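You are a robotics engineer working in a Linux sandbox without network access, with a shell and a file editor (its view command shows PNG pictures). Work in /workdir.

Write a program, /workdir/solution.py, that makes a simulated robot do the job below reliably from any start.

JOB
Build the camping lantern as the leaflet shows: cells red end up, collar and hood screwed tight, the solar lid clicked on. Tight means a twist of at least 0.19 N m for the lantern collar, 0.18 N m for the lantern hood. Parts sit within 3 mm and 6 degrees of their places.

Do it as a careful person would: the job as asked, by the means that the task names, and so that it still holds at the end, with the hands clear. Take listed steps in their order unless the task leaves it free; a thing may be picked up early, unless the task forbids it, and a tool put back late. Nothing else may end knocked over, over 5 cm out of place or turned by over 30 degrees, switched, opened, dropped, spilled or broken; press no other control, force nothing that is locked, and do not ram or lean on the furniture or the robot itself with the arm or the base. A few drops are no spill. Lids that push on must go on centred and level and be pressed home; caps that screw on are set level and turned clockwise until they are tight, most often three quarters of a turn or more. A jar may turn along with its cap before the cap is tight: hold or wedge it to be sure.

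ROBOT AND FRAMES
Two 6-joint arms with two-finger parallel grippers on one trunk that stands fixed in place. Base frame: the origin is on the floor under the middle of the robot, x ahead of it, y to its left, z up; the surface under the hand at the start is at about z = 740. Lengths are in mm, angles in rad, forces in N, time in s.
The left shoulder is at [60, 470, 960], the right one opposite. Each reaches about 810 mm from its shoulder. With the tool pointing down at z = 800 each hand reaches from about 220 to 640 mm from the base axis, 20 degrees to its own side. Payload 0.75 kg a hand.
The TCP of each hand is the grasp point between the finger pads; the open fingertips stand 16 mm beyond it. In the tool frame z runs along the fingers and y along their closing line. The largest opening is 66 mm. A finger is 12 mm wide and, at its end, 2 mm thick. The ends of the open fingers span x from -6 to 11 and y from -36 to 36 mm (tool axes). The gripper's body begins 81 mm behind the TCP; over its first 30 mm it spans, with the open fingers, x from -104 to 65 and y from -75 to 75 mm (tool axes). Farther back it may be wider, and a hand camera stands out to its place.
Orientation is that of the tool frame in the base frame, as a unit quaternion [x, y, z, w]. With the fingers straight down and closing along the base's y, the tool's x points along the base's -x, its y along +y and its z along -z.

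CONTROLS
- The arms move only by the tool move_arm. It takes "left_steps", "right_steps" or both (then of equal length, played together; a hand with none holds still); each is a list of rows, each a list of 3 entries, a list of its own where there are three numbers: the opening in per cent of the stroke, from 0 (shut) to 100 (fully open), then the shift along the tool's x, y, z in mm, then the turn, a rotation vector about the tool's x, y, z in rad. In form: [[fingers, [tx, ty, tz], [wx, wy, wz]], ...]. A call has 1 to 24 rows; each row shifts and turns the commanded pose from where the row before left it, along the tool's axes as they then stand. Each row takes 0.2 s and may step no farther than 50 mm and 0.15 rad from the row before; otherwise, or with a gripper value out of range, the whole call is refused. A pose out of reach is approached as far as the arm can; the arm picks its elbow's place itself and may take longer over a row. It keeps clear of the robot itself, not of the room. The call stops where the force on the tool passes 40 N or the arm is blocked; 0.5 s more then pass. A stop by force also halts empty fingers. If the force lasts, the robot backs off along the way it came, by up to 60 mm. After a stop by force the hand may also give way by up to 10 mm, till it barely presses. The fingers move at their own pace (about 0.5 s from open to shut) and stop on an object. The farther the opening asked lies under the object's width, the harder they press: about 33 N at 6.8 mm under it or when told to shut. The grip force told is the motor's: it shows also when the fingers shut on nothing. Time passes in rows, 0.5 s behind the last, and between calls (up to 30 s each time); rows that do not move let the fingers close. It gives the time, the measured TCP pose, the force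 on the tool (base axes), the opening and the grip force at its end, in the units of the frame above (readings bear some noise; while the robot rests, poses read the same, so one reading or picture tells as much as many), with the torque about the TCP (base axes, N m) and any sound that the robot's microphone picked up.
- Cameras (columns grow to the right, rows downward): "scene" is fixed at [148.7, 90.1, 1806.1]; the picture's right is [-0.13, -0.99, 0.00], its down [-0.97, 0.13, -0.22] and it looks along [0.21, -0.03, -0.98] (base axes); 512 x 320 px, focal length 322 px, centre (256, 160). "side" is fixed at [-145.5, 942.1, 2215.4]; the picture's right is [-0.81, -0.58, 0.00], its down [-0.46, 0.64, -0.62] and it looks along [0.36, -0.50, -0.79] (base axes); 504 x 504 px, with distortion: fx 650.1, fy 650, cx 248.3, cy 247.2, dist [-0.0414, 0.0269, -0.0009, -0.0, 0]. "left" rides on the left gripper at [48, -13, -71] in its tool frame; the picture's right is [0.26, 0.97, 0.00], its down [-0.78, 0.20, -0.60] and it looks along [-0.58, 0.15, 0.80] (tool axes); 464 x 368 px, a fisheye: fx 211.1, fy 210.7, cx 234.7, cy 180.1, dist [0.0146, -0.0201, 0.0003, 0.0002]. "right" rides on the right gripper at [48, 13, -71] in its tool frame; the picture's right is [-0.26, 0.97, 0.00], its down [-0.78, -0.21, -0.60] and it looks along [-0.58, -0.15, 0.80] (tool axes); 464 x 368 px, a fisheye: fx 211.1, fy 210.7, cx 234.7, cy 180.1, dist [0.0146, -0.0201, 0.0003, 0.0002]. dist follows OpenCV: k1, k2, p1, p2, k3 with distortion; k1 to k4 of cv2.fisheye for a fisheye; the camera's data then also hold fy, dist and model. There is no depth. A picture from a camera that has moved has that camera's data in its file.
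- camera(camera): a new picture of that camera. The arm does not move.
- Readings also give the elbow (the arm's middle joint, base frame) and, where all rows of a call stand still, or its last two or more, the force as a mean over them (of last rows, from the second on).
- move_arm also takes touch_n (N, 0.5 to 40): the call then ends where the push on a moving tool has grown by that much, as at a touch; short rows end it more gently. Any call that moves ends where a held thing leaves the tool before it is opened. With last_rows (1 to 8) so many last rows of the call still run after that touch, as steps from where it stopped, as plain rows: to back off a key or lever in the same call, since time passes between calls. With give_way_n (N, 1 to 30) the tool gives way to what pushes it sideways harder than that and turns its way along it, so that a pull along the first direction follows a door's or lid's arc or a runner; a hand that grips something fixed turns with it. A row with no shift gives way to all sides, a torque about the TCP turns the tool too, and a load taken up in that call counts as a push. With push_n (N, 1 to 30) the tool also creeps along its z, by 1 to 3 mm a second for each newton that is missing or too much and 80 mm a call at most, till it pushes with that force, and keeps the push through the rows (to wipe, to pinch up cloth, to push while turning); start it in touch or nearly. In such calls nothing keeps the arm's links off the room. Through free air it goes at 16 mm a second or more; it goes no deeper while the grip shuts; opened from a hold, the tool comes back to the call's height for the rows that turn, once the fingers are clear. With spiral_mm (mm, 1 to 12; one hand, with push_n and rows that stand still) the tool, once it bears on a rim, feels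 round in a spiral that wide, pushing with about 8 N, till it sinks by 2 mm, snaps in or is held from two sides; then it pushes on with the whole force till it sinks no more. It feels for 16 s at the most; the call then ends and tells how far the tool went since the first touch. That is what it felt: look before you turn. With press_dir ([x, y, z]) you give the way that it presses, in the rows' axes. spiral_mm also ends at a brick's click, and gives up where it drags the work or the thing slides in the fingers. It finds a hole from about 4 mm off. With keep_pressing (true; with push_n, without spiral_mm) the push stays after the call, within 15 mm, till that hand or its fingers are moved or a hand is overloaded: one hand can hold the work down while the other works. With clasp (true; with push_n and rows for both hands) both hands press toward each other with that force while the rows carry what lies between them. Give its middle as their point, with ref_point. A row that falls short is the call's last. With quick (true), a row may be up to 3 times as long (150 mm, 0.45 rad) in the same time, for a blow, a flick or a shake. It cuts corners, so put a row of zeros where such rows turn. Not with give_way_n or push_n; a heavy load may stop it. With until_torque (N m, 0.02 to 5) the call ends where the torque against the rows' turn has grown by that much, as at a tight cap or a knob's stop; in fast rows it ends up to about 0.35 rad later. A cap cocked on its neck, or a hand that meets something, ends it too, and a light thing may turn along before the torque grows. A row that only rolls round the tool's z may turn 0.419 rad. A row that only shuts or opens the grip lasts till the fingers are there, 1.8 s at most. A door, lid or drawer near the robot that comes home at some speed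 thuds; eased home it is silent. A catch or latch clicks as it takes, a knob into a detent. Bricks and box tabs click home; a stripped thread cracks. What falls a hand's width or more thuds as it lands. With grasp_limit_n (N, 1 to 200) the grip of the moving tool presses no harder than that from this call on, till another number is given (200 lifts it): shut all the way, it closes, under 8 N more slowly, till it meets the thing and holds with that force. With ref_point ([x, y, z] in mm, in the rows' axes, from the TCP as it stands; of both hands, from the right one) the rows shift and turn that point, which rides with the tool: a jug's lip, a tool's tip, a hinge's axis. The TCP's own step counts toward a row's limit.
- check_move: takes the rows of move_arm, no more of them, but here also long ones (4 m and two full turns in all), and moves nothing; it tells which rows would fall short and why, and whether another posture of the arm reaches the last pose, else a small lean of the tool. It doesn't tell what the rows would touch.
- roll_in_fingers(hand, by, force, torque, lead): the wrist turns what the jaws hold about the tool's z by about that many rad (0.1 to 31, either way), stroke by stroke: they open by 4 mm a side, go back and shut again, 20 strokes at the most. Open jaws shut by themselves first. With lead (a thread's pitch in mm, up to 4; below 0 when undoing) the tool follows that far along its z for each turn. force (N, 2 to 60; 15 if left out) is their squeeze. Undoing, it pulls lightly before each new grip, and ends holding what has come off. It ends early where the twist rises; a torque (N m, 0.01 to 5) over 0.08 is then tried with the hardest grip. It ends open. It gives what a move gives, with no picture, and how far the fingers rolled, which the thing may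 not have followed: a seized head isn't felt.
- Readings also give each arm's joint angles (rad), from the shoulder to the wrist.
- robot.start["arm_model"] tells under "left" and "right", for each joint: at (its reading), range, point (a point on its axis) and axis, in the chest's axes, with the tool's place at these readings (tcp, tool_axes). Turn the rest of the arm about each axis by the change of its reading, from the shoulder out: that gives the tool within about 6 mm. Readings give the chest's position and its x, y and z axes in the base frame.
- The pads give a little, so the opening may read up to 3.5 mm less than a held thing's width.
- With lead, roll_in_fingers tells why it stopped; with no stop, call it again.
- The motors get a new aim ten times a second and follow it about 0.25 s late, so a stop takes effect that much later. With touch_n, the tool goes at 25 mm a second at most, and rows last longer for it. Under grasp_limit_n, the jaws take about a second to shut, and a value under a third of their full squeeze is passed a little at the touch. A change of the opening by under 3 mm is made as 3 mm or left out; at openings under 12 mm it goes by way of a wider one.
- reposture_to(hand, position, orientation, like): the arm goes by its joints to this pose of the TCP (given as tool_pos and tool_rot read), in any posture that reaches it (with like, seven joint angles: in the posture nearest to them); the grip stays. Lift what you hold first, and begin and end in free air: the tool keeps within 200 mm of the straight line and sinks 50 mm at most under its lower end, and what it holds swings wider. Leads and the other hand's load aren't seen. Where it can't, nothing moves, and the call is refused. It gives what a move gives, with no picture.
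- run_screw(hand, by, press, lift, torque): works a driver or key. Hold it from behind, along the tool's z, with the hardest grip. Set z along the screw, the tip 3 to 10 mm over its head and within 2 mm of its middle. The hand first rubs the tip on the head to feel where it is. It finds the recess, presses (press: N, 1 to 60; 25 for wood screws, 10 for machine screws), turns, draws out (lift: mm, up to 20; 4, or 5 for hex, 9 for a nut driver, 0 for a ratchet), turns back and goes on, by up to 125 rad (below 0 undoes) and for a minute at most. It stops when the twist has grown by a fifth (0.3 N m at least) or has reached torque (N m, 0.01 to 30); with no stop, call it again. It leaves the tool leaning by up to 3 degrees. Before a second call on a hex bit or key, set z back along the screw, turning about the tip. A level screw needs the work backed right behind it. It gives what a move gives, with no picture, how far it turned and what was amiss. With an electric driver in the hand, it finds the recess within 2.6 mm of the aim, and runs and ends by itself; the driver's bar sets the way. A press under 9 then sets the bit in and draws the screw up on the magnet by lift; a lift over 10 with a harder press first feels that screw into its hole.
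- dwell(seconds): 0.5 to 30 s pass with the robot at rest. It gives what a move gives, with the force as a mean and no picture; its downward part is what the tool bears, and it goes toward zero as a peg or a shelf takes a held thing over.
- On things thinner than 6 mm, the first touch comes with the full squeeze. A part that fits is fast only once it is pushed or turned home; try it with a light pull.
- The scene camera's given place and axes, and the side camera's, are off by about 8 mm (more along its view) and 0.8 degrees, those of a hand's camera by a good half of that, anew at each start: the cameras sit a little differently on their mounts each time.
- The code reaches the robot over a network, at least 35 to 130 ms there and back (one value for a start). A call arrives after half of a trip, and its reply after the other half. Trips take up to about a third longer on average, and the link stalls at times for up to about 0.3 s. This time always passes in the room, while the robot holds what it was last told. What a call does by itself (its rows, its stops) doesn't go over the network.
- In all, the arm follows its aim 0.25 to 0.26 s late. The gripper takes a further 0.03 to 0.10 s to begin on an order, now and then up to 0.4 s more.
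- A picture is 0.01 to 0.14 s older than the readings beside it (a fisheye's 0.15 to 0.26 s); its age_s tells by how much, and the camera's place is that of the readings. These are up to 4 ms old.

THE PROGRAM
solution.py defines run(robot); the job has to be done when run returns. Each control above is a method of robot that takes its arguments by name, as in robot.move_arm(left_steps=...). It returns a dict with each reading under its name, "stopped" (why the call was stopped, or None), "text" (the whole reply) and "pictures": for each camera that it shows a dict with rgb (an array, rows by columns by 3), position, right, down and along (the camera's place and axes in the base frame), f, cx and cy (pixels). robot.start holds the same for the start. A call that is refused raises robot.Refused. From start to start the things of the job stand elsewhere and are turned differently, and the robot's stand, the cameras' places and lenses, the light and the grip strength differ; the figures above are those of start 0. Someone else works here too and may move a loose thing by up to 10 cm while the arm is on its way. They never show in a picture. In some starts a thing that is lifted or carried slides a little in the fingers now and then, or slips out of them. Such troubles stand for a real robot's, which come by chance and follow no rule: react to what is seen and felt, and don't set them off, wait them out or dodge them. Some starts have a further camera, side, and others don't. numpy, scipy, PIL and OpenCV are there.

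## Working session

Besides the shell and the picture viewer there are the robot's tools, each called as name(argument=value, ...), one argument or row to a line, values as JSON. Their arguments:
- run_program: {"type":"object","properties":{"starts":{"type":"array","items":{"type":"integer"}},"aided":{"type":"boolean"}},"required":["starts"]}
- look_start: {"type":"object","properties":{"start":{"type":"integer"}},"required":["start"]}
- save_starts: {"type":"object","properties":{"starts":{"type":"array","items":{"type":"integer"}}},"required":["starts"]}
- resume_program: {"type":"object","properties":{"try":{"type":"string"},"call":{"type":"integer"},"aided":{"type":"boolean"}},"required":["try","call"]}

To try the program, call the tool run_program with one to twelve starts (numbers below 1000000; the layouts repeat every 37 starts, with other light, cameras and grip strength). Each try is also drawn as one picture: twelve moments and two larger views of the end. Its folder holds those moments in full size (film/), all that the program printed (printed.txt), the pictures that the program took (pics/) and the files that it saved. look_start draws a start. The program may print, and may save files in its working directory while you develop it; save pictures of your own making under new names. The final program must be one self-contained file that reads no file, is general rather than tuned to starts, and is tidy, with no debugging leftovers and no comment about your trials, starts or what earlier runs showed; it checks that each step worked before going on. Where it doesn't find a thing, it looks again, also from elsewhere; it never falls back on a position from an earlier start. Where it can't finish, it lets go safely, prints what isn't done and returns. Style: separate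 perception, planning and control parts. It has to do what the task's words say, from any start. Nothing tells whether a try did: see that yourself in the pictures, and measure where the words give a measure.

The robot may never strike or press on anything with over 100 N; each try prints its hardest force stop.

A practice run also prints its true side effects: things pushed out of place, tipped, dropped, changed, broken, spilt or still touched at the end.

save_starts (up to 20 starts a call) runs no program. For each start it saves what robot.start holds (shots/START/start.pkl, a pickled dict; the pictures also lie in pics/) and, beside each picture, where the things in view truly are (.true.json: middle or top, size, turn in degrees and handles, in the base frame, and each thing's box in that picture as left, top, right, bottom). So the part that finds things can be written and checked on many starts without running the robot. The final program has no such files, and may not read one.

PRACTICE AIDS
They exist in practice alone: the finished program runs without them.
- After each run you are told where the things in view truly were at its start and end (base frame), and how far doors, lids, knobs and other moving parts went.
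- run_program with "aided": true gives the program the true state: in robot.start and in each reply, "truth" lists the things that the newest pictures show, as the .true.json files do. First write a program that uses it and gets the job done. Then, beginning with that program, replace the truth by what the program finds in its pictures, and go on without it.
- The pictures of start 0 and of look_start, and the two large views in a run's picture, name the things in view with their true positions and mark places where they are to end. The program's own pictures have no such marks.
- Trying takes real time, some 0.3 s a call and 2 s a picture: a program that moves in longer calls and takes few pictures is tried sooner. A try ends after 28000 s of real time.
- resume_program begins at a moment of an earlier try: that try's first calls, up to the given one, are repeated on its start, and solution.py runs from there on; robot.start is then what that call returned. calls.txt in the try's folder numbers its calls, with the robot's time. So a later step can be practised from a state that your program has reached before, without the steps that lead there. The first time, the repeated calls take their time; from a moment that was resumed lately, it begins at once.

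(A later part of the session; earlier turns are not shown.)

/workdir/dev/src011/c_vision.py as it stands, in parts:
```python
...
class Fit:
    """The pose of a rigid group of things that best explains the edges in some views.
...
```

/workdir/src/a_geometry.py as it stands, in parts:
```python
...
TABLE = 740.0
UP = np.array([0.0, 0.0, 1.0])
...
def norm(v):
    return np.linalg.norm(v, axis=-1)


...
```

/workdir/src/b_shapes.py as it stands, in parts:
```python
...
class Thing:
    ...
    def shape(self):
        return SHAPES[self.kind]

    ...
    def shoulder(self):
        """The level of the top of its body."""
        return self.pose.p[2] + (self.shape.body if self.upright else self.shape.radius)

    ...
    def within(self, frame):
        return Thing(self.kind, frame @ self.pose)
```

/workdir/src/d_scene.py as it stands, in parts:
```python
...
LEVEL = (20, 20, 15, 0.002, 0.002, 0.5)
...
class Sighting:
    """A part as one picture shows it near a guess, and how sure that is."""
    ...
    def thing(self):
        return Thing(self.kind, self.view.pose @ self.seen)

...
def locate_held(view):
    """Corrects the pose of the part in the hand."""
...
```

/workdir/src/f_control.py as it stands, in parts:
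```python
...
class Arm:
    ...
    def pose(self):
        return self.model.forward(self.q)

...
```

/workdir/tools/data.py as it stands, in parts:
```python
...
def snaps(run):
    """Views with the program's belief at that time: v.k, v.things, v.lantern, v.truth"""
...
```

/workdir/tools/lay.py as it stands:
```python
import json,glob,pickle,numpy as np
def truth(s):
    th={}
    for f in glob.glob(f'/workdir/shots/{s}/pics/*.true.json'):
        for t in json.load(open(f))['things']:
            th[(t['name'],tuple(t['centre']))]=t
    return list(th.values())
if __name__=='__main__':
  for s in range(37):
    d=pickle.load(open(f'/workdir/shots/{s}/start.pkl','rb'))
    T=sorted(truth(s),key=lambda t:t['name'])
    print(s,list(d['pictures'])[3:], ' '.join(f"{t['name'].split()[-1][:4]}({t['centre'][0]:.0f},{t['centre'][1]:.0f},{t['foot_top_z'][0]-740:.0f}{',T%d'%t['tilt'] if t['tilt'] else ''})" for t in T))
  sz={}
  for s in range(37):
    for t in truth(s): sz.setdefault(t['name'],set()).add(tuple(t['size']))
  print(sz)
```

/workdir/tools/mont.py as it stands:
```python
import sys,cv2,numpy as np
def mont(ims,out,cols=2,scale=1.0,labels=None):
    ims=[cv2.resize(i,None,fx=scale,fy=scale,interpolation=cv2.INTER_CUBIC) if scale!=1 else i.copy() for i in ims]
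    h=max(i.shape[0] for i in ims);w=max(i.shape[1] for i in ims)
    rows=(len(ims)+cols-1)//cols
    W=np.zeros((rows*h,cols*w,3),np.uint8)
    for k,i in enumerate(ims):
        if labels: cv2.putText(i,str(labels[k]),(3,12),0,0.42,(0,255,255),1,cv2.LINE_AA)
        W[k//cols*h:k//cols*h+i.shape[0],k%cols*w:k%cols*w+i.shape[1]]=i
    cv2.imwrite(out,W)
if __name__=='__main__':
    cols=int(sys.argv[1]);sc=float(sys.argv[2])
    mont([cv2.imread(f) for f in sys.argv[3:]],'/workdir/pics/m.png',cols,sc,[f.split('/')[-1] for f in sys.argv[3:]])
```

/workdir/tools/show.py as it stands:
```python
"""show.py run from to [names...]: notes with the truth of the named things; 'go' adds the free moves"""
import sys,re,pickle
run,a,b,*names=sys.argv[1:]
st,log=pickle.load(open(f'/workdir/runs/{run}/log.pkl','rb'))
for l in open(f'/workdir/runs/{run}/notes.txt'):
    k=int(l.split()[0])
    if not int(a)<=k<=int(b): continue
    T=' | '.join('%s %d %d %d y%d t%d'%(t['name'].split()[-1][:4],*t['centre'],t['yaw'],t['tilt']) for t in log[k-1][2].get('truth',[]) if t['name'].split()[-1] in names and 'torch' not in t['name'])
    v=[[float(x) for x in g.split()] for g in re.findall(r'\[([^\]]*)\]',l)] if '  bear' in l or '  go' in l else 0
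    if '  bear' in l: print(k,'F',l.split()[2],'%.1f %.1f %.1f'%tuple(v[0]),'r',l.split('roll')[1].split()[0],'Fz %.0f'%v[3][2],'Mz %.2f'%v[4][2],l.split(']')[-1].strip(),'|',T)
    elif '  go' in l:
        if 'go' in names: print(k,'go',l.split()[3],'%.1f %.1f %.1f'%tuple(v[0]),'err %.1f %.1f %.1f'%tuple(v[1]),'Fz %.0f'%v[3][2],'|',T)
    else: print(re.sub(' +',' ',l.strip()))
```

run_program(
  starts=[0,31,23,34,4,16,28,61,49,70,26,17],
  aided=true,
)

```text
start 0: the program ran to its end; ended at 1053 s after 830 calls; force stops 0; side effects: none; picture: runs/012_start0/film.png
truly, at the start (base frame, mm): lantern foot middle [426.0, 98.0, 760.0], turned 64.0 degrees; lantern cell middle [396.0, 352.0, 769.0], turned -61.0 degrees; lantern cell middle [602.0, 178.0, 765.0], turned -147.0 degrees; lantern cell middle [569.0, 252.0, 765.0], turned 102.0 degrees; lamp tower middle [297.0, 344.0, 760.0], turned -165.0 degrees; lantern globe middle [372.0, -134.0, 770.0], turned -122.0 degrees; mirror cone middle [633.0, -249.0, 749.0], turned 179.0 degrees; lantern collar middle [458.0, 212.0, 793.0], turned -109.0 degrees; lantern hood middle [485.0, -124.0, 749.0], turned 18.0 degrees; solar lid middle [382.0, -266.0, 745.0], turned 106.0 degrees
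truly, at the end (base frame, mm): lantern foot middle [333.0, -3.0, 760.0], turned 21.0 degrees; lantern cell middle [324.0, -14.0, 769.0], turned -172.0 degrees; lantern cell middle [347.0, -5.0, 769.0], turned 69.0 degrees; lantern cell middle [328.0, 10.0, 769.0], turned 55.0 degrees; lamp tower middle [333.0, -3.0, 827.0], turned -112.0 degrees; lantern globe middle [333.0, -3.0, 831.0], turned 126.0 degrees; mirror cone middle [333.0, -3.0, 858.0], turned 90.0 degrees; lantern collar middle [333.0, -3.0, 823.0], turned -23.0 degrees; lantern hood middle [333.0, -3.0, 876.0], turned 130.0 degrees; solar lid middle [333.0, -3.0, 886.0], turned 34.0 degrees; green solar torch middle [340.0, -565.0, 764.0], turned -90.0 degrees; orange plug middle [501.0, 596.0, 746.0], turned -90.0 degrees; torch box lid flap middle [353.0, -687.0, 741.0], turned to -0.0 degrees (shut 90.0, open 0.0)
truly, parts that move: torch box lid flap turns from 90 (shut) to 0 (open) degrees: -0 at the start, -0 to -0 on the way, -0 at the end; torch box right lid wing turns from 90 (shut) to 0 (open) degrees: 0 at the start, 0 to 0 on the way, 0 at the end; torch box lid turns from 90 (shut) to 0 (open) degrees: 0 at the start, 0 to 0 on the way, 0 at the end; torch box left lid wing turns from 90 (shut) to 0 (open) degrees: 0 at the start, 0 to 0 on the way, 0 at the end
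The lantern is built: collar and hood felt tight, and the lid clicked.

start 31: the program ran to its end; ended at 964 s after 667 calls; force stops 0; side effects: none; picture: runs/012_start31/film.png
truly, at the start (base frame, mm): lantern foot middle [426.0, 43.0, 760.0], turned -122.0 degrees; lantern cell middle [387.0, 335.0, 747.0], turned -179.0 degrees; lantern cell middle [569.0, 189.0, 765.0], turned -162.0 degrees; lantern cell middle [452.0, 113.0, 765.0], turned -75.0 degrees; lamp tower middle [415.0, 117.0, 760.0], turned -180.0 degrees; lantern globe middle [380.0, -253.0, 770.0], turned 20.0 degrees; mirror cone middle [367.0, -156.0, 749.0], turned 9.0 degrees; lantern collar middle [566.0, 11.0, 793.0], turned 144.0 degrees; lantern hood middle [455.0, -95.0, 749.0], turned 136.0 degrees; solar lid middle [617.0, -280.0, 745.0], turned -168.0 degrees
truly, at the end (base frame, mm): lantern foot middle [481.0, -198.0, 760.0], turned -167.0 degrees; lantern cell middle [468.0, -194.0, 769.0], turned -79.0 degrees; lantern cell middle [492.0, -188.0, 769.0], turned 171.0 degrees; lantern cell middle [485.0, -212.0, 769.0], turned 136.0 degrees; lamp tower middle [415.0, 117.0, 760.0], turned -180.0 degrees; lantern globe middle [380.0, -253.0, 770.0], turned 20.0 degrees; mirror cone middle [367.0, -156.0, 749.0], turned 9.0 degrees; lantern collar middle [481.0, -198.0, 823.0], turned -131.0 degrees; lantern hood middle [455.0, -95.0, 749.0], turned 136.0 degrees; solar lid middle [617.0, -280.0, 745.0], turned -168.0 degrees; green solar torch middle [390.0, -615.0, 764.0], turned -90.0 degrees; orange plug middle [551.0, 546.0, 746.0], turned -90.0 degrees; torch box lid flap middle [403.0, -737.0, 741.0], turned to -0.0 degrees (shut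 90.0, open 0.0)
truly, parts that move: torch box lid flap turns from 90 (shut) to 0 (open) degrees: -0 at the start, -0 to -0 on the way, -0 at the end
Stopped, as the collar binds before it is down. Not done: collar, tower, globe, cone, hood, lid.

start 23: the program ran to its end; ended at 635 s after 509 calls; force stops 0; side effects: none; picture: runs/012_start23/film.png
truly, at the start (base frame, mm): lantern foot middle [417.0, 65.0, 760.0], turned 19.0 degrees; lantern cell middle [473.0, 384.0, 765.0], turned 49.0 degrees; lantern cell middle [483.0, 275.0, 769.0], turned -90.0 degrees; lantern cell middle [528.0, 155.0, 765.0], turned -104.0 degrees; lamp tower middle [545.0, 288.0, 760.0], turned -129.0 degrees; lantern globe middle [620.0, -8.0, 770.0], turned -85.0 degrees; mirror cone middle [665.0, 168.0, 749.0], turned 79.0 degrees; lantern collar middle [509.0, 33.0, 793.0], turned -166.0 degrees; lantern hood middle [589.0, -185.0, 749.0], turned -21.0 degrees; solar lid middle [453.0, -62.0, 745.0], turned 97.0 degrees; orange plug middle [601.0, 596.0, 746.0], turned -90.0 degrees
truly, at the end (base frame, mm): lantern foot middle [430.0, 130.0, 760.0], turned 5.0 degrees; lantern cell middle [419.0, 122.0, 769.0], turned -88.0 degrees; lantern cell middle [429.0, 144.0, 769.0], turned -137.0 degrees; lantern cell middle [442.0, 125.0, 769.0], turned -96.0 degrees; lamp tower middle [430.0, 131.0, 827.0], turned -81.0 degrees; lantern globe middle [482.0, -152.0, 770.0], turned -101.0 degrees; mirror cone middle [665.0, 168.0, 749.0], turned 79.0 degrees; lantern collar middle [430.0, 130.0, 823.0], turned -51.0 degrees; lantern hood middle [589.0, -185.0, 749.0], turned -21.0 degrees; solar lid middle [453.0, -62.0, 745.0], turned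 97.0 degrees; green solar torch middle [440.0, -564.0, 764.0], turned -90.0 degrees; torch box lid flap middle [453.0, -687.0, 741.0], turned to -0.0 degrees (shut 90.0, open 0.0); orange plug middle [601.0, 596.0, 746.0], turned -90.0 degrees
truly, parts that move: torch box lid flap turns from 90 (shut) to 0 (open) degrees: -0 at the start, -0 to -0 on the way, -0 at the end; torch box lid turns from 90 (shut) to 0 (open) degrees: 0 at the start, 0 to 0 on the way, 0 at the end; torch box left lid wing turns from 90 (shut) to 0 (open) degrees: 0 at the start, 0 to 0 on the way, 0 at the end
Stopped, as there is no place for the globe. Not done: globe, cone, hood, lid.

start 34: the program ran to its end; ended at 217 s after 144 calls; force stops 0; side effects: none; picture: runs/012_start34/film.png
truly, at the start (base frame, mm): lantern foot middle [463.0, -149.0, 760.0], turned -80.0 degrees; lantern cell middle [478.0, 315.0, 765.0], turned -65.0 degrees; lantern cell middle [485.0, 98.0, 769.0], turned 18.0 degrees; lantern cell middle [599.0, -13.0, 765.0], turned -7.0 degrees; lamp tower middle [606.0, 145.0, 760.0], turned 87.0 degrees; lantern globe middle [420.0, -14.0, 770.0], turned -16.0 degrees; mirror cone middle [586.0, -119.0, 749.0], turned 107.0 degrees; lantern collar middle [603.0, 55.0, 793.0], turned 144.0 degrees; lantern hood middle [559.0, -247.0, 749.0], turned 16.0 degrees; solar lid middle [595.0, -376.0, 745.0], turned 137.0 degrees
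truly, at the end (base frame, mm): lantern foot middle [427.0, -240.0, 760.0], turned -80.0 degrees; lantern cell middle [478.0, 315.0, 765.0], turned -65.0 degrees; lantern cell middle [485.0, 98.0, 769.0], turned 18.0 degrees; lantern cell middle [599.0, -13.0, 765.0], turned -7.0 degrees; lamp tower middle [606.0, 145.0, 760.0], turned 87.0 degrees; lantern globe middle [420.0, -14.0, 770.0], turned -16.0 degrees; mirror cone middle [586.0, -119.0, 749.0], turned 107.0 degrees; lantern collar middle [603.0, 55.0, 793.0], turned 144.0 degrees; lantern hood middle [559.0, -247.0, 749.0], turned 16.0 degrees; solar lid middle [595.0, -376.0, 745.0], turned 137.0 degrees; green solar torch middle [440.0, -665.0, 764.0], turned -90.0 degrees; orange plug middle [601.0, 496.0, 746.0], turned -90.0 degrees
truly, parts that move: torch box lid flap turns from 90 (shut) to 0 (open) degrees: -0 at the start, -0 to -0 on the way, -0 at the end
Stopped, as there is no place for the foot. Not done: foot, cell, cell, cell, collar, tower, globe, cone, hood, lid.

start 4: the program ran to its end; ended at 218 s after 145 calls; force stops 0; side effects: none; picture: runs/012_start4/film.png
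truly, at the start (base frame, mm): lantern foot middle [410.0, -19.0, 760.0], turned 145.0 degrees; lantern cell middle [497.0, 214.0, 765.0], turned -114.0 degrees; lantern cell middle [499.0, 16.0, 765.0], turned 90.0 degrees; lantern cell middle [512.0, -18.0, 765.0], turned 100.0 degrees; lamp tower middle [335.0, 196.0, 760.0], turned -58.0 degrees; lantern globe middle [409.0, -137.0, 770.0], turned 67.0 degrees; mirror cone middle [489.0, -358.0, 749.0], turned -125.0 degrees; lantern collar middle [502.0, -184.0, 793.0], turned 7.0 degrees; lantern hood middle [593.0, -195.0, 749.0], turned 43.0 degrees; solar lid middle [371.0, -306.0, 745.0], turned -163.0 degrees; lantern leaflet middle [782.0, -171.0, 873.0], turned -92.0 degrees
truly, at the end (base frame, mm): lantern foot middle [366.0, -215.0, 760.0], turned 144.0 degrees; lantern cell middle [497.0, 214.0, 765.0], turned -114.0 degrees; lantern cell middle [499.0, 16.0, 765.0], turned 90.0 degrees; lantern cell middle [512.0, -18.0, 765.0], turned 100.0 degrees; lamp tower middle [335.0, 196.0, 760.0], turned -58.0 degrees; lantern globe middle [409.0, -137.0, 770.0], turned 67.0 degrees; mirror cone middle [489.0, -358.0, 749.0], turned -125.0 degrees; lantern collar middle [502.0, -184.0, 793.0], turned 7.0 degrees; lantern hood middle [593.0, -195.0, 749.0], turned 43.0 degrees; solar lid middle [371.0, -306.0, 745.0], turned -163.0 degrees; orange plug middle [551.0, 446.0, 746.0], turned -90.0 degrees; green solar torch middle [390.0, -715.0, 764.0], turned -90.0 degrees
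Stopped, as there is no place for the foot. Not done: foot, cell, cell, cell, collar, tower, globe, cone, hood, lid.

start 16: the program ran to its end; ended at 663 s after 529 calls; force stops 0; side effects: none; picture: runs/012_start16/film.png
truly, at the start (base frame, mm): lantern foot middle [645.0, -200.0, 760.0], turned 39.0 degrees; lantern cell middle [477.0, 373.0, 765.0], turned 122.0 degrees; lantern cell middle [445.0, 413.0, 765.0], turned -62.0 degrees; lantern cell middle [532.0, 106.0, 765.0], turned 42.0 degrees; lamp tower middle [443.0, 245.0, 760.0], turned -25.0 degrees; lantern globe middle [475.0, -104.0, 770.0], turned 24.0 degrees; mirror cone middle [482.0, -261.0, 749.0], turned 175.0 degrees; lantern collar middle [417.0, 104.0, 793.0], turned -77.0 degrees; lantern hood middle [304.0, -38.0, 749.0], turned -51.0 degrees; solar lid middle [374.0, -177.0, 745.0], turned -76.0 degrees; lantern leaflet middle [704.0, 99.0, 873.0], turned -94.0 degrees
truly, at the end (base frame, mm): lantern foot middle [323.0, 63.0, 760.0], turned 43.0 degrees; lantern cell middle [313.0, 73.0, 769.0], turned 92.0 degrees; lantern cell middle [318.0, 49.0, 769.0], turned -161.0 degrees; lantern cell middle [336.0, 66.0, 769.0], turned 88.0 degrees; lamp tower middle [324.0, 62.0, 827.0], turned 73.0 degrees; lantern globe middle [403.0, -62.0, 770.0], turned 24.0 degrees; mirror cone middle [482.0, -261.0, 749.0], turned 175.0 degrees; lantern collar middle [323.0, 63.0, 823.0], turned 64.0 degrees; lantern hood middle [304.0, -38.0, 749.0], turned -51.0 degrees; solar lid middle [374.0, -177.0, 745.0], turned -76.0 degrees; green solar torch middle [340.0, -564.0, 764.0], turned -90.0 degrees; orange plug middle [501.0, 596.0, 746.0], turned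 -90.0 degrees; torch box lid flap middle [353.0, -687.0, 741.0], turned to -0.0 degrees (shut 90.0, open 0.0)
truly, parts that move: torch box lid flap turns from 90 (shut) to 0 (open) degrees: -0 at the start, -0 to -0 on the way, -0 at the end; torch box right lid wing turns from 90 (shut) to 0 (open) degrees: 0 at the start, 0 to 0 on the way, 0 at the end; torch box lid turns from 90 (shut) to 0 (open) degrees: 0 at the start, 0 to 0 on the way, 0 at the end; torch box left lid wing turns from 90 (shut) to 0 (open) degrees: 0 at the start, 0 to 0 on the way, 0 at the end
Stopped, as there is no place for the globe. Not done: globe, cone, hood, lid.

start 28: the program ran to its end; ended at 1049 s after 833 calls; force stops 0; side effects: none; picture: runs/012_start28/film.png
truly, at the start (base frame, mm): lantern foot middle [436.0, -84.0, 760.0], turned -168.0 degrees; lantern cell middle [290.0, 416.0, 765.0], turned 126.0 degrees; lantern cell middle [292.0, 227.0, 765.0], turned -37.0 degrees; lantern cell middle [383.0, 280.0, 769.0], turned -90.0 degrees; lamp tower middle [345.0, 206.0, 760.0], turned -129.0 degrees; lantern globe middle [563.0, 88.0, 770.0], turned 89.0 degrees; mirror cone middle [442.0, 44.0, 749.0], turned -96.0 degrees; lantern collar middle [489.0, 269.0, 793.0], turned 50.0 degrees; lantern hood middle [644.0, -219.0, 749.0], turned 153.0 degrees; solar lid middle [396.0, -218.0, 745.0], turned 91.0 degrees; lantern leaflet middle [716.0, 69.0, 873.0], turned -89.0 degrees
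truly, at the end (base frame, mm): lantern foot middle [338.0, -2.0, 760.0], turned 160.0 degrees; lantern cell middle [333.0, -15.0, 769.0], turned 29.0 degrees; lantern cell middle [351.0, 0.0, 769.0], turned -160.0 degrees; lantern cell middle [329.0, 9.0, 769.0], turned -108.0 degrees; lamp tower middle [338.0, -2.0, 827.0], turned -64.0 degrees; lantern globe middle [338.0, -2.0, 831.0], turned 150.0 degrees; mirror cone middle [338.0, -2.0, 858.0], turned -50.0 degrees; lantern collar middle [338.0, -2.0, 823.0], turned 144.0 degrees; lantern hood middle [338.0, -2.0, 876.0], turned -82.0 degrees; solar lid middle [338.0, -2.0, 886.0], turned 14.0 degrees; green solar torch middle [340.0, -515.0, 764.0], turned -90.0 degrees; torch box lid flap middle [353.0, -637.0, 741.0], turned to -0.0 degrees (shut 90.0, open 0.0); orange plug middle [501.0, 646.0, 746.0], turned -90.0 degrees; torch box lid middle [353.0, -744.0, 741.0], turned to 0.0 degrees (shut 90.0, open 0.0); torch box left lid wing middle [227.0, -740.0, 741.0], turned to 0.0 degrees (shut 90.0, open 0.0)
truly, parts that move: torch box lid flap turns from 90 (shut) to 0 (open) degrees: -0 at the start, -0 to -0 on the way, -0 at the end; torch box left lid wing turns from 90 (shut) to 0 (open) degrees: 0 at the start, 0 to 0 on the way, 0 at the end; torch box lid turns from 90 (shut) to 0 (open) degrees: 0 at the start, 0 to 0 on the way, 0 at the end; torch box right lid wing turns from 90 (shut) to 0 (open) degrees: 0 at the start, 0 to 0 on the way, 0 at the end
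The lantern is built: collar and hood felt tight, and the lid clicked.

start 61: the program ran to its end; ended at 1052 s after 837 calls; force stops 0; side effects: none; picture: runs/012_start61/film.png
truly, at the start (base frame, mm): lantern foot middle [454.0, 0.0, 760.0], turned -59.0 degrees; lantern cell middle [263.0, 143.0, 765.0], turned 35.0 degrees; lantern cell middle [306.0, -34.0, 765.0], turned 69.0 degrees; lantern cell middle [387.0, -56.0, 765.0], turned 59.0 degrees; lamp tower middle [454.0, 160.0, 760.0], turned -98.0 degrees; lantern globe middle [426.0, -465.0, 770.0], turned -60.0 degrees; mirror cone middle [330.0, -153.0, 749.0], turned 174.0 degrees; lantern collar middle [430.0, -346.0, 793.0], turned 26.0 degrees; lantern hood middle [477.0, -163.0, 749.0], turned -156.0 degrees; solar lid middle [307.0, -425.0, 745.0], turned 82.0 degrees; lantern leaflet middle [689.0, -128.0, 873.0], turned -90.0 degrees; orange plug middle [451.0, 346.0, 746.0], turned -90.0 degrees
truly, at the end (base frame, mm): lantern foot middle [249.0, 8.0, 760.0], turned -100.0 degrees; lantern cell middle [240.0, -2.0, 769.0], turned -38.0 degrees; lantern cell middle [245.0, 21.0, 769.0], turned 179.0 degrees; lantern cell middle [263.0, 6.0, 769.0], turned -1.0 degrees; lamp tower middle [250.0, 8.0, 827.0], turned -75.0 degrees; lantern globe middle [250.0, 8.0, 831.0], turned -113.0 degrees; mirror cone middle [250.0, 8.0, 858.0], turned 69.0 degrees; lantern collar middle [249.0, 8.0, 823.0], turned -158.0 degrees; lantern hood middle [249.0, 8.0, 876.0], turned -42.0 degrees; solar lid middle [249.0, 8.0, 886.0], turned 40.0 degrees; orange plug middle [451.0, 346.0, 746.0], turned -90.0 degrees
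The lantern is built: collar and hood felt tight, and the lid clicked.

start 49: the program ran to its end; ended at 1184 s after 950 calls; force stops 0; side effects: none; picture: runs/012_start49/film.png
truly, at the start (base frame, mm): lantern foot middle [363.0, -190.0, 760.0], turned 17.0 degrees; lantern cell middle [460.0, 367.0, 765.0], turned -135.0 degrees; lantern cell middle [299.0, 383.0, 765.0], turned -85.0 degrees; lantern cell middle [354.0, 71.0, 765.0], turned -49.0 degrees; lamp tower middle [411.0, 470.0, 760.0], turned -179.0 degrees; lantern globe middle [440.0, -104.0, 770.0], turned -12.0 degrees; mirror cone middle [317.0, -38.0, 749.0], turned 106.0 degrees; lantern collar middle [427.0, 162.0, 793.0], turned 68.0 degrees; lantern hood middle [434.0, -18.0, 749.0], turned 29.0 degrees; solar lid middle [497.0, -208.0, 745.0], turned -156.0 degrees; lantern leaflet middle [645.0, 83.0, 873.0], turned -106.0 degrees
truly, at the end (base frame, mm): lantern foot middle [336.0, -142.0, 760.0], turned -20.0 degrees; lantern cell middle [323.0, -144.0, 769.0], turned 142.0 degrees; lantern cell middle [346.0, -153.0, 769.0], turned 150.0 degrees; lantern cell middle [342.0, -129.0, 769.0], turned -42.0 degrees; lamp tower middle [337.0, -142.0, 827.0], turned 21.0 degrees; lantern globe middle [336.0, -142.0, 831.0], turned -126.0 degrees; mirror cone middle [337.0, -142.0, 858.0], turned -25.0 degrees; lantern collar middle [336.0, -142.0, 823.0], turned 92.0 degrees; lantern hood middle [336.0, -142.0, 876.0], turned 97.0 degrees; solar lid middle [336.0, -142.0, 886.0], turned 137.0 degrees; green solar torch middle [340.0, -514.0, 764.0], turned -90.0 degrees; torch box lid flap middle [353.0, -637.0, 741.0], turned to -0.0 degrees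 (shut 90.0, open 0.0); orange plug middle [500.0, 646.0, 746.0], turned -90.0 degrees; torch box left lid wing middle [227.0, -740.0, 741.0], turned to 0.0 degrees (shut 90.0, open 0.0); torch box lid middle [353.0, -744.0, 741.0], turned to 0.0 degrees (shut 90.0, open 0.0)
truly, parts that move: torch box lid flap turns from 90 (shut) to 0 (open) degrees: -0 at the start, -0 to -0 on the way, -0 at the end; torch box left lid wing turns from 90 (shut) to 0 (open) degrees: 0 at the start, 0 to 0 on the way, 0 at the end; torch box lid turns from 90 (shut) to 0 (open) degrees: 0 at the start, 0 to 0 on the way, 0 at the end; torch box right lid wing turns from 90 (shut) to 0 (open) degrees: 0 at the start, 0 to 0 on the way, 0 at the end
The lantern is built: collar and hood felt tight, and the lid clicked.

start 70: the program ran to its end; ended at 1217 s after 1069 calls; force stops 0; side effects: none; picture: runs/012_start70/film.png
truly, at the start (base frame, mm): lantern foot middle [457.0, -59.0, 760.0], turned 27.0 degrees; lantern cell middle [571.0, 148.0, 765.0], turned -98.0 degrees; lantern cell middle [326.0, 127.0, 765.0], turned 20.0 degrees; lantern cell middle [348.0, -40.0, 765.0], turned 32.0 degrees; lamp tower middle [331.0, 34.0, 760.0], turned -27.0 degrees; lantern globe middle [316.0, -143.0, 770.0], turned 99.0 degrees; mirror cone middle [541.0, -162.0, 749.0], turned -56.0 degrees; lantern collar middle [431.0, -193.0, 793.0], turned -166.0 degrees; lantern hood middle [311.0, -236.0, 749.0], turned 180.0 degrees; solar lid middle [548.0, -475.0, 745.0], turned 139.0 degrees; orange plug middle [501.0, 396.0, 746.0], turned -90.0 degrees; lantern leaflet middle [727.0, -110.0, 873.0], turned -91.0 degrees
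truly, at the end (base frame, mm): lantern foot middle [296.0, -6.0, 760.0], turned -37.0 degrees; lantern cell middle [304.0, 6.0, 769.0], turned -58.0 degrees; lantern cell middle [301.0, -19.0, 769.0], turned 135.0 degrees; lamp tower middle [295.0, -6.0, 827.0], turned 38.0 degrees; lantern globe middle [296.0, -6.0, 831.0], turned -21.0 degrees; mirror cone middle [296.0, -6.0, 858.0], turned -162.0 degrees; lantern collar middle [296.0, -6.0, 823.0], turned -19.0 degrees; lantern hood middle [296.0, -6.0, 876.0], turned -97.0 degrees; solar lid middle [296.0, -6.0, 886.0], turned 162.0 degrees; orange plug middle [501.0, 396.0, 746.0], turned -90.0 degrees; green solar torch middle [340.0, -765.0, 764.0], turned -90.0 degrees
The lantern is built: collar and hood felt tight, and the lid clicked.

start 26: the program ran to its end; ended at 764 s after 583 calls; force stops 0; side effects: none; picture: runs/012_start26/film.png
truly, at the start (base frame, mm): lantern foot middle [613.0, 97.0, 760.0], turned 12.0 degrees; lantern cell middle [599.0, 227.0, 765.0], turned 69.0 degrees; lantern cell middle [433.0, 125.0, 769.0], turned -90.0 degrees; lantern cell middle [423.0, 8.0, 765.0], turned -131.0 degrees; lamp tower middle [505.0, 214.0, 760.0], turned 37.0 degrees; lantern globe middle [439.0, -409.0, 770.0], turned 35.0 degrees; mirror cone middle [360.0, -198.0, 749.0], turned 149.0 degrees; lantern collar middle [493.0, -112.0, 793.0], turned -61.0 degrees; lantern hood middle [490.0, -199.0, 749.0], turned 180.0 degrees; solar lid middle [394.0, -304.0, 745.0], turned -167.0 degrees
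truly, at the end (base frame, mm): lantern foot middle [378.0, -92.0, 760.0], turned -63.0 degrees; lantern cell middle [366.0, -85.0, 769.0], turned -40.0 degrees; lantern cell middle [391.0, -85.0, 769.0], turned -122.0 degrees; lantern cell middle [377.0, -106.0, 769.0], turned -103.0 degrees; lamp tower middle [504.0, 155.0, 760.0], turned 10.0 degrees; lantern globe middle [439.0, -409.0, 770.0], turned 35.0 degrees; mirror cone middle [360.0, -198.0, 749.0], turned 149.0 degrees; lantern collar middle [378.0, -92.0, 823.0], turned 89.0 degrees; lantern hood middle [490.0, -199.0, 749.0], turned 180.0 degrees; solar lid middle [394.0, -304.0, 745.0], turned -167.0 degrees; orange plug middle [551.0, 446.0, 746.0], turned -90.0 degrees; green solar torch middle [390.0, -715.0, 764.0], turned -90.0 degrees
Stopped, as there is no place for the tower. Not done: tower, globe, cone, hood, lid.

start 17: the program ran to its end; ended at 984 s after 768 calls; force stops 0; side effects: none; picture: runs/012_start17/film.png
truly, at the start (base frame, mm): lantern foot middle [402.0, 57.0, 760.0], turned -131.0 degrees; lantern cell middle [404.0, 455.0, 765.0], turned -141.0 degrees; lantern cell middle [515.0, 144.0, 765.0], turned 97.0 degrees; lantern cell middle [474.0, 128.0, 765.0], turned -71.0 degrees; lamp tower middle [449.0, 374.0, 760.0], turned 2.0 degrees; lantern globe middle [510.0, -140.0, 770.0], turned -133.0 degrees; mirror cone middle [376.0, -43.0, 749.0], turned -160.0 degrees; lantern collar middle [543.0, 218.0, 793.0], turned -96.0 degrees; lantern hood middle [504.0, 31.0, 749.0], turned -74.0 degrees; solar lid middle [339.0, -172.0, 745.0], turned 40.0 degrees; lantern leaflet middle [732.0, 66.0, 873.0], turned -88.0 degrees
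truly, at the end (base frame, mm): lantern foot middle [316.0, 12.0, 760.0], turned -157.0 degrees; lantern cell middle [302.0, 14.0, 769.0], turned -148.0 degrees; lantern cell middle [325.0, 23.0, 769.0], turned 3.0 degrees; lantern cell middle [321.0, -2.0, 769.0], turned -146.0 degrees; lamp tower middle [316.0, 12.0, 827.0], turned 47.0 degrees; lantern globe middle [316.0, 11.0, 831.0], turned 129.0 degrees; mirror cone middle [316.0, 11.0, 858.0], turned 31.0 degrees; lantern collar middle [316.0, 12.0, 823.0], turned -2.0 degrees; lantern hood middle [316.0, 12.0, 876.0], turned -11.0 degrees; solar lid middle [316.0, 12.0, 886.0], turned -45.0 degrees; green solar torch middle [340.0, -565.0, 764.0], turned -90.0 degrees; orange plug middle [501.0, 596.0, 746.0], turned -90.0 degrees; torch box lid flap middle [353.0, -687.0, 741.0], turned to -0.0 degrees (shut 90.0, open 0.0)
truly, parts that move: torch box lid flap turns from 90 (shut) to 0 (open) degrees: -0 at the start, -0 to -0 on the way, -0 at the end; torch box right lid wing turns from 90 (shut) to 0 (open) degrees: 0 at the start, 0 to 0 on the way, 0 at the end; torch box lid turns from 90 (shut) to 0 (open) degrees: 0 at the start, 0 to 0 on the way, 0 at the end
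The lantern is built: collar and hood felt tight, and the lid clicked.
```

```bash
cd /workdir
for s in 4 16 26 23 34; do echo == $s; grep -E "TAKE|SET|SOUND|FORGET|FOUND" runs/012_start$s/notes.txt | sed 's/  */ /g' | cut -c1-110 | awk '/SETBACK/{n++; if(n>1) next} {print}' | tail -4; done;  grep -v "  go\|  bear" runs/012_start4/notes.txt | sed 's/  */ /g' | head -8 | cut -c1-300
```

```text
== 4
108 TAKE foot right [410.75 -19.63 739.71] [-0. -0. 1.] 52.08 0.0 0.26
123 SETBACK there is no place for the foot
131 SET foot [ 364. -216. 740.] [-0. 0. 1.] [-0.01 -0. -1. ]
== 16
432 TAKE tower left [444.9 242.2 740.21] [-0. 0. 1.] 305.0 0.0 0.05
494 TAKE globe right [ 475.05 -107.18 740.03] [0. 0. 1.] 41.14 0.0 0.0
507 SETBACK there is no place for the globe
515 SET globe [404. -64. 740.] [-0. -0. 1.] [ 0.01 0. -1. ]
== 26
397 TAKE collar right [ 492.3 -112.77 739.99] [-0. 0. 1.] 39.55 0.0 0.0
540 TAKE tower left [504.27 212.89 740.22] [-0. -0. 1.] 355.9 0.0 0.06
561 SETBACK there is no place for the tower
569 SET tower [500. 156. 740.] [-0. 0. 1.] [-0. 0. -1.]
== 23
409 TAKE tower left [546.76 287.95 739.97] [0. 0. 1.] 359.42 0.0 0.04
469 TAKE globe right [622.27 -7.95 739.99] [ 0. -0. 1.] 39.41 52.0 5.73
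487 SETBACK there is no place for the globe
495 SET globe [ 484. -152. 740.] [0. 0. 1.] [ 0.75 0.33 -0.57]
== 34
108 TAKE foot right [ 463.52 -149.09 739.9 ] [-0. -0. 1.] 38.49 0.0 0.0
123 SETBACK there is no place for the foot
131 SET foot [ 428. -240. 740.] [-0. 0. 1.] [-0. -0. -1.]
108 things globe[ 409. -137. 740.] cell[500. 16. 741.] tower[335. 195. 740.] foot[411. -20. 740.] cell[513. -18. 741.] cell[497. 214. 740.] collar[ 503. -184. 740.] cone[ 489. -359. 740.] lid[ 372. -306. 740.] hood[ 593. -195. 740.]
108 TAKE foot right [410.75 -19.63 739.71] [-0. -0. 1.] 52.08 0.0 0.26
111 locate foot 0.89 0.91 [ 0.27 -0.25 -0.3 ]
120 gap foot 57.0 [ 0.19 -0.19 -0.97]
123 inhand 0.85 176 [-0.29 -0.16 0.52 0.25 -0.1 -0.14] [ 1.86 -0.15 29.55]
123 SETBACK there is no place for the foot
124 SETBACK there is no place for the foot
125 SETBACK there is no place for the foot
```

```bash
cd /workdir && python3 tools/show.py 012_start31 0 2000 | grep -v " F " | grep -v "inhand\|locate" | cut -c1-150 | head -60
```

```text
108 things cell[453. 117. 740.] foot[427. 47. 740.] hood[458. -90. 740.] cone[ 371. -153. 740.] tower[415. 121. 740.] collar[568. 17. 740.] cell[570. 
109 TAKE foot left [427.35 47.07 739.66] [0. 0. 1.] -49.04 0.0 0.0
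120 gap foot 55.7 [ 0.22 -0.42 -0.08]
123 SET foot [364. -20. 740.] [-0. 0. 1.] [ 0. 0. -1.]
131 rest [ 0.43 -0.9 -0.27] [-2.5 4.3 4.7]
135 TAKE foot right [364.47 -20.98 740. ] [-0. 0. 1.] 55.86 0.0 0.0
148 gap foot 57.1 [ 0.1 0.2 -0.27]
151 SET foot [ 480. -200. 740.] [-0. 0. 1.] [-0.01 0. -1. ]
160 rest [0.29 0.2 1.2 ] [-2.2 -0.1 11.5]
166 TAKE cell left [453.42 117.14 740.45] [ 0. -0. 1.] -26.9 0.0 0.02
178 gap cell 12.5 [0.6 0.12 0.2 ]
181 SET cell [348. -28. 740.] [0. 0. 1.] [ 0.01 0.01 -1. ]
190 rest [-0.23 -0.77 0.33] [ 0.2 -1.2 6.9]
194 TAKE cell right [347.75 -28.89 740. ] [0. 0. 1.] 56.89 0.0 0.0
212 gap cell 12.5 [-0.23 -0.1 -0.52]
218 lantern 0.98 152 [-0.12 -0.47 -0.15 0. 0. 0. ] [ 480.22 -199.51 740.53]
233 PECK cell [0. 0.] [ 1.03 -0.01 19.28] [1.1 0.3 2.1]
239 lantern 0.8 196 [ 0.48 0.02 0.22 -0. 0. 0.01] [ 480.7 -199.49 740.75]
239 TOP cell 0.56 41 [14.46 -0.24 3.64] 4.41
240 TAKE cell left [569.69 194.02 740.52] [-0. -0. 1.] -28.45 4.0 0.42
250 gap cell 12.5 [ 1.38 0.35 -0.65]
253 SET cell [356. -32. 740.] [0. 0. 1.] [ 0.05 -0.04 -1. ]
263 rest [-0.31 -0.25 0.32] [-4.3 7.1 4.4]
267 TAKE cell right [355.62 -32.26 740. ] [0. 0. 1.] 55.97 0.0 0.0
279 gap cell 12.5 [-0.2 -0.23 -0.13]
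285 lantern 0.79 183 [ 0.09 0.03 -0.34 0. -0. 0.01] [ 480.78 -199.46 740.41]
302 PECK cell [0. 0.] [ 0.93 0.83 20.39] [0.1 0.7 0.5]
308 lantern 0.59 224 [ 0.29 0.16 0.26 -0. -0. -0.01] [ 481.08 -199.3 740.67]
308 TOP cell 0.51 41 [-7.47 12.6 4.69] 5.34
309 TAKE cell left [386.81 315.68 746.98] [-0.02 1. -0. ] 271.1 39.0 4.52
323 gap cell 12.5 [ 0.81 -1.36 0.18]
326 SET cell [352. -28. 740.] [-0. -0. 1.] [-0.54 -0.55 -0.63]
337 rest [-0.17 0.22 -1.14] [-4. 3.1 0.4]
341 TAKE cell right [351.78 -27.69 740. ] [-0. -0. 1.] 56.59 0.0 0.0
354 gap cell 12.5 [ 0.26 -0.16 -0.51]
360 lantern 0.63 156 [-0.08 0.02 -0.47 0. 0. -0.04] [ 481. -199.27 740.2 ]
377 PECK cell [0. 0.] [ 0.36 -0. 19.5 ] [1.4 0.4 1.9]
383 lantern 0.48 278 [-0.17 0.19 0.38 -0. 0. 0.04] [ 480.83 -199.09 740.58]
383 TOP cell 0.41 32 [ -6.64 -12.6 3.8 ] 4.38
384 TAKE collar left [567.56 16.87 739.95] [0. 0. 1.] -41.77 36.0 3.77
398 gap collar 56.5 [ 0.49 -0.01 0.32]
401 SET collar [372. -44. 740.] [-0. 0. 1.] [ 0.42 -0.38 -0.82]
412 rest [ 0.92 -0.31 1.67] [-3.5 5.2 7.2]
416 TAKE collar right [373.1 -44.33 740. ] [-0. 0. 1.] 53.67 0.0 0.0
425 gap collar 57.1 [ 0.38 -0.33 0.45]
431 lantern 0.61 197 [-0.37 0.29 -0.2 0. -0. -0.01] [ 480.47 -198.8 740.38]
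447 PECK collar [0. 0.] [-0.24 -0.49 37.02] [-2.2 -1.3 5.7]
468 lantern 0.57 139 [ 0.87 0.93 -0.07 0. 0. -0.6 ] [ 481.34 -197.87 740.31]
468 TOP collar 0.93 96 [ 0.32 0.64 35.66] 35.97
476 gap collar 56.8 [ 0.32 -0.05 -0.96]
497 lantern 0.84 133 [-1.33 -0.73 -0.29 -0. 0. -0.06] [ 480.67 -197.64 739.71]
497 TOP collar 0.91 99 [ 0.27 0.52 34.54] 34.24
503 gap collar 56.3 [-0.27 -0.11 -0.55]
515 lantern 0.71 141 [ 2.44 1.12 -0.28 -0. -0. -1.16] [ 483.07 -194.6 739.72]
515 TOP collar 0.89 100 [ 0.22 0.59 33.68] 33.4
515 SETBACK the collar binds before it is down
521 lantern 0.82 136 [0.88 0.61 0.13 0. 0. 0.28] [ 483.95 -194. 739.84]
521 TOP collar 0.92 98 [ 0.2 0.66 33.33] 33.18
528 gap collar 56.5 [ 0.69 -0.11 -0.04]
535 lantern 0.79 131 [-0.89 0.22 -0.12 -0. -0. -1.11] [ 484.26 -194.25 739.88]
```

```bash
cd /workdir/tools && cat > zerr.py <<'E'
from data import *
for run in sys.argv[1:]:
    out=[];out2=[]
    for v in snaps(run):
        side='l' if v.model.chain.shoulder[1]>0 else 'r'
        if v.held:
            h=v.held;locate_held(v);t=h.within(v.tool);m=t.pose(UP*{'cell':25}.get(t.kind,t.shape.height/2))
            T=[np.array(x['centre']) for x in v.truth if x['name'].endswith(h.kind) and 'torch' not in x['name']]
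            if T:
                e=min((m-x for x in T),key=norm)
                if norm(e)<20: out.append('%s%s:%.1f'%(side,h.kind[:3],e[2]))
        else:
            c=[t for t in v.things if norm((t.middle-v.tool.p)[:2])<25 and t.shape.radius>20]
            if c: s=Sighting(v,c[0],LEVEL);out2.append('%s%s:%.1f'%(side,c[0].kind[:3],s.thing.pose.p[2]-TABLE))
            elif v.lantern and norm((v.lantern.pose.p-v.tool.p)[:2])<25 and len(v.lantern.parts)<3:
                f=Fit([v],v.lantern.parts,v.lantern.pose,LEVEL);out2.append('%sL:%.1f(%.1f)'%(side,f.pose.p[2]-TABLE,f.doubt[2]))
    print(run,'held-true z',*out);print('    seen z',*out2)
E
python3 zerr.py 012_start{31,23,0,16,49,70,26,17}
```

```text
012_start31 held-true z lfoo:-0.7 lfoo:0.5 rfoo:-0.6 rfoo:0.8 lcel:0.6 lcel:0.2 rcel:-1.2 rcel:1.0 lcel:-0.7 lcel:0.2 rcel:-0.6 rcel:0.3 lcel:0.1 lcel:-2.0 rcel:-1.1 rcel:0.7 lcol:-0.5 lcol:1.6 rcol:0.3 rcol:1.4
    seen z lfoo:-0.2 rfoo:-0.8 rfoo:1.2 rL:1.7(0.2) lcol:-0.2 rcol:1.1
012_start23 held-true z lfoo:-0.5 lfoo:-0.3 lcel:0.0 lcel:-0.4 lcel:-1.4 lcel:-1.2 lcel:-0.9 lcel:-0.4 lcol:-0.6 lcol:12.0 lcol:-1.3 lcol:0.3 ltow:-0.4 ltow:1.0 rglo:-1.2 rglo:-0.5
    seen z lfoo:-0.5 lfoo:-0.5 lL:-0.1(0.3) lcol:-0.0 lcol:-1.1 rglo:0.4
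012_start0 held-true z lfoo:-0.8 lfoo:-0.3 lcel:-0.6 lcel:0.3 lcel:-1.4 lcel:-0.3 lcel:-1.5 lcel:1.2 lcel:0.3 lcel:-0.1 lcol:-0.2 lcol:1.5 ltow:1.7 ltow:1.8 rglo:-0.1 rglo:-0.9 rcon:0.7 rcon:0.7 rcon:0.0 rcon:-1.3 rhoo:-0.8 rhoo:-1.2 rlid:0.8 rlid:-0.6
    seen z lfoo:-0.1 lfoo:0.5 lL:0.1(0.3) lcol:0.2 rglo:-0.5 rcon:0.0 rcon:-0.2 rhoo:-0.9 rlid:0.8
012_start16 held-true z rfoo:-2.2 rfoo:-0.2 lfoo:-0.9 lfoo:-0.8 lcel:0.8 lcel:0.1 lcel:-0.8 lcel:-2.2 lcel:-0.6 lcel:-1.3 lcel:-0.7 lcel:-1.3 lcol:-0.2 lcol:0.2 ltow:0.3 ltow:0.4 rglo:-0.3 rglo:-0.3
    seen z rfoo:-2.6 lfoo:-1.0 lfoo:-0.9 lL:-0.7(0.2) lcol:0.0 rglo:-1.3
012_start49 held-true z rfoo:-0.2 rfoo:-0.3 lcel:0.2 lcel:0.4 rcel:-1.6 rcel:-1.8 lcel:0.8 lcel:-0.2 rcel:-0.9 rcel:-0.5 lcel:1.5 lcel:1.1 rcel:-1.3 rcel:-1.9 lcol:0.9 lcol:1.8 rcol:-0.9 rcol:0.2 ltow:1.3 ltow:1.4 rtow:0.4 rtow:0.3 rglo:0.1 rglo:0.4 rcon:-0.1 rcon:-0.8 rhoo:-0.9 rhoo:-0.3 rhoo:-0.6 rhoo:0.0 rlid:-0.9 rlid:-0.1
    seen z rfoo:-0.2 rfoo:-0.6 rL:0.0(0.3) lcol:1.9 rcol:0.1 rglo:-0.4 rcon:-0.5 rhoo:-0.7 rhoo:-0.9 rlid:0.2
012_start70 held-true z rfoo:-1.0 rfoo:0.4 rcel:0.3 rcel:0.5 lcel:0.1 lcel:-0.6 lcel:1.1 lcel:1.1 lcel:0.4 lcel:-0.8 rcol:0.7 rcol:1.2 ltow:0.7 ltow:1.0 ltow:1.4 ltow:2.2 rglo:1.1 rglo:0.9 rglo:1.1 rcon:-0.1 rcon:0.5 rhoo:0.2 rhoo:0.7 rlid:0.5 rlid:0.4
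    seen z rfoo:-0.2 rfoo:0.3 rL:0.2(0.3) rcol:1.0 rglo:0.6 rcon:-0.3 rhoo:0.4 rlid:1.1
012_start26 held-true z lfoo:-0.3 lfoo:-0.8 rfoo:-0.2 rfoo:0.0 lcel:-0.6 lcel:-0.6 rcel:-0.5 rcel:-0.7 lcel:-0.7 lcel:-1.1 rcel:-0.9 rcel:-1.3 lcel:-0.3 lcel:-0.9 rcel:0.3 rcel:-1.0 rcol:0.1 rcol:1.0 ltow:0.8 ltow:0.8
    seen z lfoo:-0.2 rfoo:-0.2 rfoo:-0.2 rL:-0.7(0.3) rcol:-0.1
012_start17 held-true z lfoo:-0.4 lfoo:-1.2 lcel:-1.4 lcel:-2.0 lcel:-0.7 lcel:-1.5 lcel:-1.3 lcel:-2.6 lcol:0.3 lcol:-0.0 ltow:-0.0 ltow:0.2 rglo:0.1 rglo:-0.6 rcon:-0.7 rcon:-0.3 rcon:-0.7 rcon:-1.3 lhoo:-0.0 lhoo:-0.2 lhoo:-0.2 lhoo:-1.0 rlid:-0.1 rlid:-0.3
    seen z lfoo:-0.5 lfoo:-0.9 lL:-0.5(0.3) lcol:1.9 rglo:0.3 rcon:-0.9 rcon:0.0 lhoo:0.5 lhoo:-0.4 rlid:0.6
```

```bash
cd /workdir && cat > tools/stats.py <<'E'
"""stats.py runprefix: pecks, tops, setbacks"""
import sys,glob,re,collections,numpy as np
D=collections.defaultdict(list)
for pre in sys.argv[1:]:
  for f in sorted(glob.glob(f'/workdir/runs/{pre}*/notes.txt')):
    run=f.split('/')[-2];sb=collections.Counter()
    for l in open(f):
        w=l.split();v=[[float(x) for x in g.split()] for g in re.findall(r'\[([^\]]*)\]',l)] if w[1] in('PECK','TOP','gap','inhand','lantern') else 0
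        if w[1]=='PECK': D['peck '+w[2]].append(v[1][2])
        if w[1]=='TOP': D['top '+w[2]].append(v[0][2]);D['topsup '+w[2]].append(float(w[3]))
        if w[1]=='gap': D['gap '+w[2]].append(float(w[3]));D['gapz'].append(v[0][2]);kind=w[2]
        if w[1]=='locate': D['loc '+w[2]].append(float(w[3]))
        if w[1]=='inhand': D['inhand '+kind].append(float(w[2]));D['inhand shift'].append(np.linalg.norm(v[0][:3]))
        if w[1]=='lantern': D['lantern'].append(float(w[2]))
        if w[1] in('SETBACK','FORGET','SOUND'): sb[' '.join(w[1:])[:60]]+=1
    sb.pop('SOUND snap None',None)
    if sb: print(run,dict(sb))
for k in sorted(D):
    x=np.sort(D[k]);f='%.2f' if abs(x).max()<=1 else '%.1f'
    print('%-14s n=%d'%(k,len(x)),*[f%a for a in x[:3]],'..',f%np.median(x),'..',*[f%a for a in x[-(8 if 'peck' in k else 3 if f=='%.1f' else 1):]])
E
python3 tools/stats.py 011 012
```

```text
011_start13 {'SOUND heard: snap': 1}
011_start35 {'SOUND heard: snap': 1}
011_start7 {'SOUND heard: snap': 1}
012_start16 {'SETBACK there is no place for the globe': 8}
012_start23 {'SETBACK there is no place for the globe': 8}
012_start26 {'SETBACK there is no place for the tower': 8}
012_start28 {'FORGET collar [489.84 263.38 740.04]': 1}
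012_start31 {'SETBACK the collar binds before it is down': 8}
012_start34 {'SETBACK there is no place for the foot': 8}
012_start4 {'SETBACK there is no place for the foot': 8}
012_start70 {'FORGET collar [ 440.07 -190.19 739.92]': 1, "SETBACK the globe doesn't go on": 1}
gap cell       n=52 12.3 12.4 12.4 .. 12.6 .. 12.7 12.7 12.8
gap collar     n=50 55.4 55.6 55.7 .. 56.6 .. 57.0 57.1 57.1
gap cone       n=11 51.0 51.0 51.3 .. 53.4 .. 53.5 53.6 53.6
gap foot       n=19 55.0 55.4 55.4 .. 56.5 .. 57.1 57.1 57.1
gap globe      n=13 51.7 51.8 51.8 .. 52.5 .. 52.8 52.8 52.8
gap hood       n=53 55.5 56.1 56.2 .. 56.6 .. 57.1 57.1 57.1
gap lid        n=10 51.4 51.4 51.5 .. 51.5 .. 51.7 51.7 51.8
gap tower      n=15 17.1 17.1 17.2 .. 17.4 .. 18.6 18.9 19.5
gapz           n=223 -2.4 -2.2 -2.1 .. -0.1 .. 1.7 1.7 1.9
inhand cell    n=104 0.41 0.42 0.43 .. 0.83 .. 0.97
inhand collar  n=32 0.20 0.70 0.76 .. 0.83 .. 0.92
inhand cone    n=22 0.85 0.88 0.89 .. 0.97 .. 1.00
inhand foot    n=38 0.74 0.74 0.78 .. 0.85 .. 0.91
inhand globe   n=27 0.00 0.41 0.47 .. 0.94 .. 1.00
inhand hood    n=26 0.75 0.79 0.81 .. 0.88 .. 1.00
inhand lid     n=20 0.61 0.64 0.65 .. 0.71 .. 0.80
inhand shift   n=299 0.0 0.0 0.0 .. 0.4 .. 2.4 3.8 5.6
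inhand tower   n=30 0.70 0.79 0.80 .. 0.89 .. 0.96
lantern        n=308 0.43 0.45 0.46 .. 0.79 .. 1.00
loc cell       n=52 0.61 0.61 0.64 .. 0.92 .. 0.99
loc collar     n=16 0.89 0.89 0.90 .. 0.95 .. 1.00
loc cone       n=11 0.90 0.92 0.92 .. 0.96 .. 1.00
loc foot       n=32 0.76 0.83 0.83 .. 0.91 .. 0.99
loc globe      n=13 0.64 0.68 0.75 .. 1.00 .. 1.00
loc hood       n=13 0.88 0.88 0.92 .. 0.94 .. 0.99
loc lid        n=10 0.70 0.74 0.76 .. 0.79 .. 0.90
loc tower      n=15 0.55 0.67 0.76 .. 0.87 .. 0.96
peck cell      n=40 17.8 17.9 18.4 .. 19.3 .. 19.9 19.9 20.0 20.2 20.2 20.4 20.9 38.3
peck collar    n=28 35.1 35.2 35.2 .. 39.3 .. 40.4 40.6 40.8 40.9 41.0 41.3 41.5 41.6
peck cone      n=13 109.3 110.6 110.9 .. 111.8 .. 111.7 111.8 112.1 112.2 112.7 123.6 123.6 123.8
peck globe     n=29 60.6 60.7 60.8 .. 67.6 .. 67.7 67.7 67.7 67.8 67.8 67.8 67.8 67.9
peck hood      n=9 129.4 129.5 129.5 .. 129.7 .. 129.5 129.5 129.6 129.7 129.8 130.2 130.2 130.3
peck lid       n=9 142.0 142.3 142.5 .. 142.7 .. 142.3 142.5 142.7 142.7 142.7 142.8 143.1 143.2
peck tower     n=24 67.2 67.5 67.5 .. 124.9 .. 125.8 125.9 126.0 126.0 126.1 137.3 137.5 138.0
top cell       n=39 0.1 0.5 0.6 .. 2.3 .. 4.7 9.1 12.8
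top collar     n=57 29.8 29.8 30.1 .. 32.8 .. 34.5 35.0 35.7
top cone       n=9 108.7 108.7 108.7 .. 108.8 .. 108.9 109.6 109.7
top globe      n=9 60.1 60.6 60.8 .. 60.9 .. 61.1 61.1 61.2
top hood       n=52 126.1 126.5 126.5 .. 127.9 .. 128.9 129.1 129.2
top lid        n=12 141.1 141.3 141.3 .. 141.6 .. 141.8 141.9 142.4
top tower      n=11 67.3 67.3 67.5 .. 67.9 .. 68.9 69.5 70.3
topsup cell    n=39 0.31 0.41 0.42 .. 0.58 .. 0.68
topsup collar  n=57 0.79 0.84 0.89 .. 0.93 .. 1.00
topsup cone    n=9 0.56 0.62 0.86 .. 0.88 .. 0.96
topsup globe   n=9 0.82 0.83 0.94 .. 1.00 .. 1.00
topsup hood    n=52 0.76 0.76 0.77 .. 0.86 .. 1.00
topsup lid     n=12 0.71 0.71 0.74 .. 0.79 .. 0.90
topsup tower   n=11 0.70 0.70 0.71 .. 0.80 .. 0.85
```

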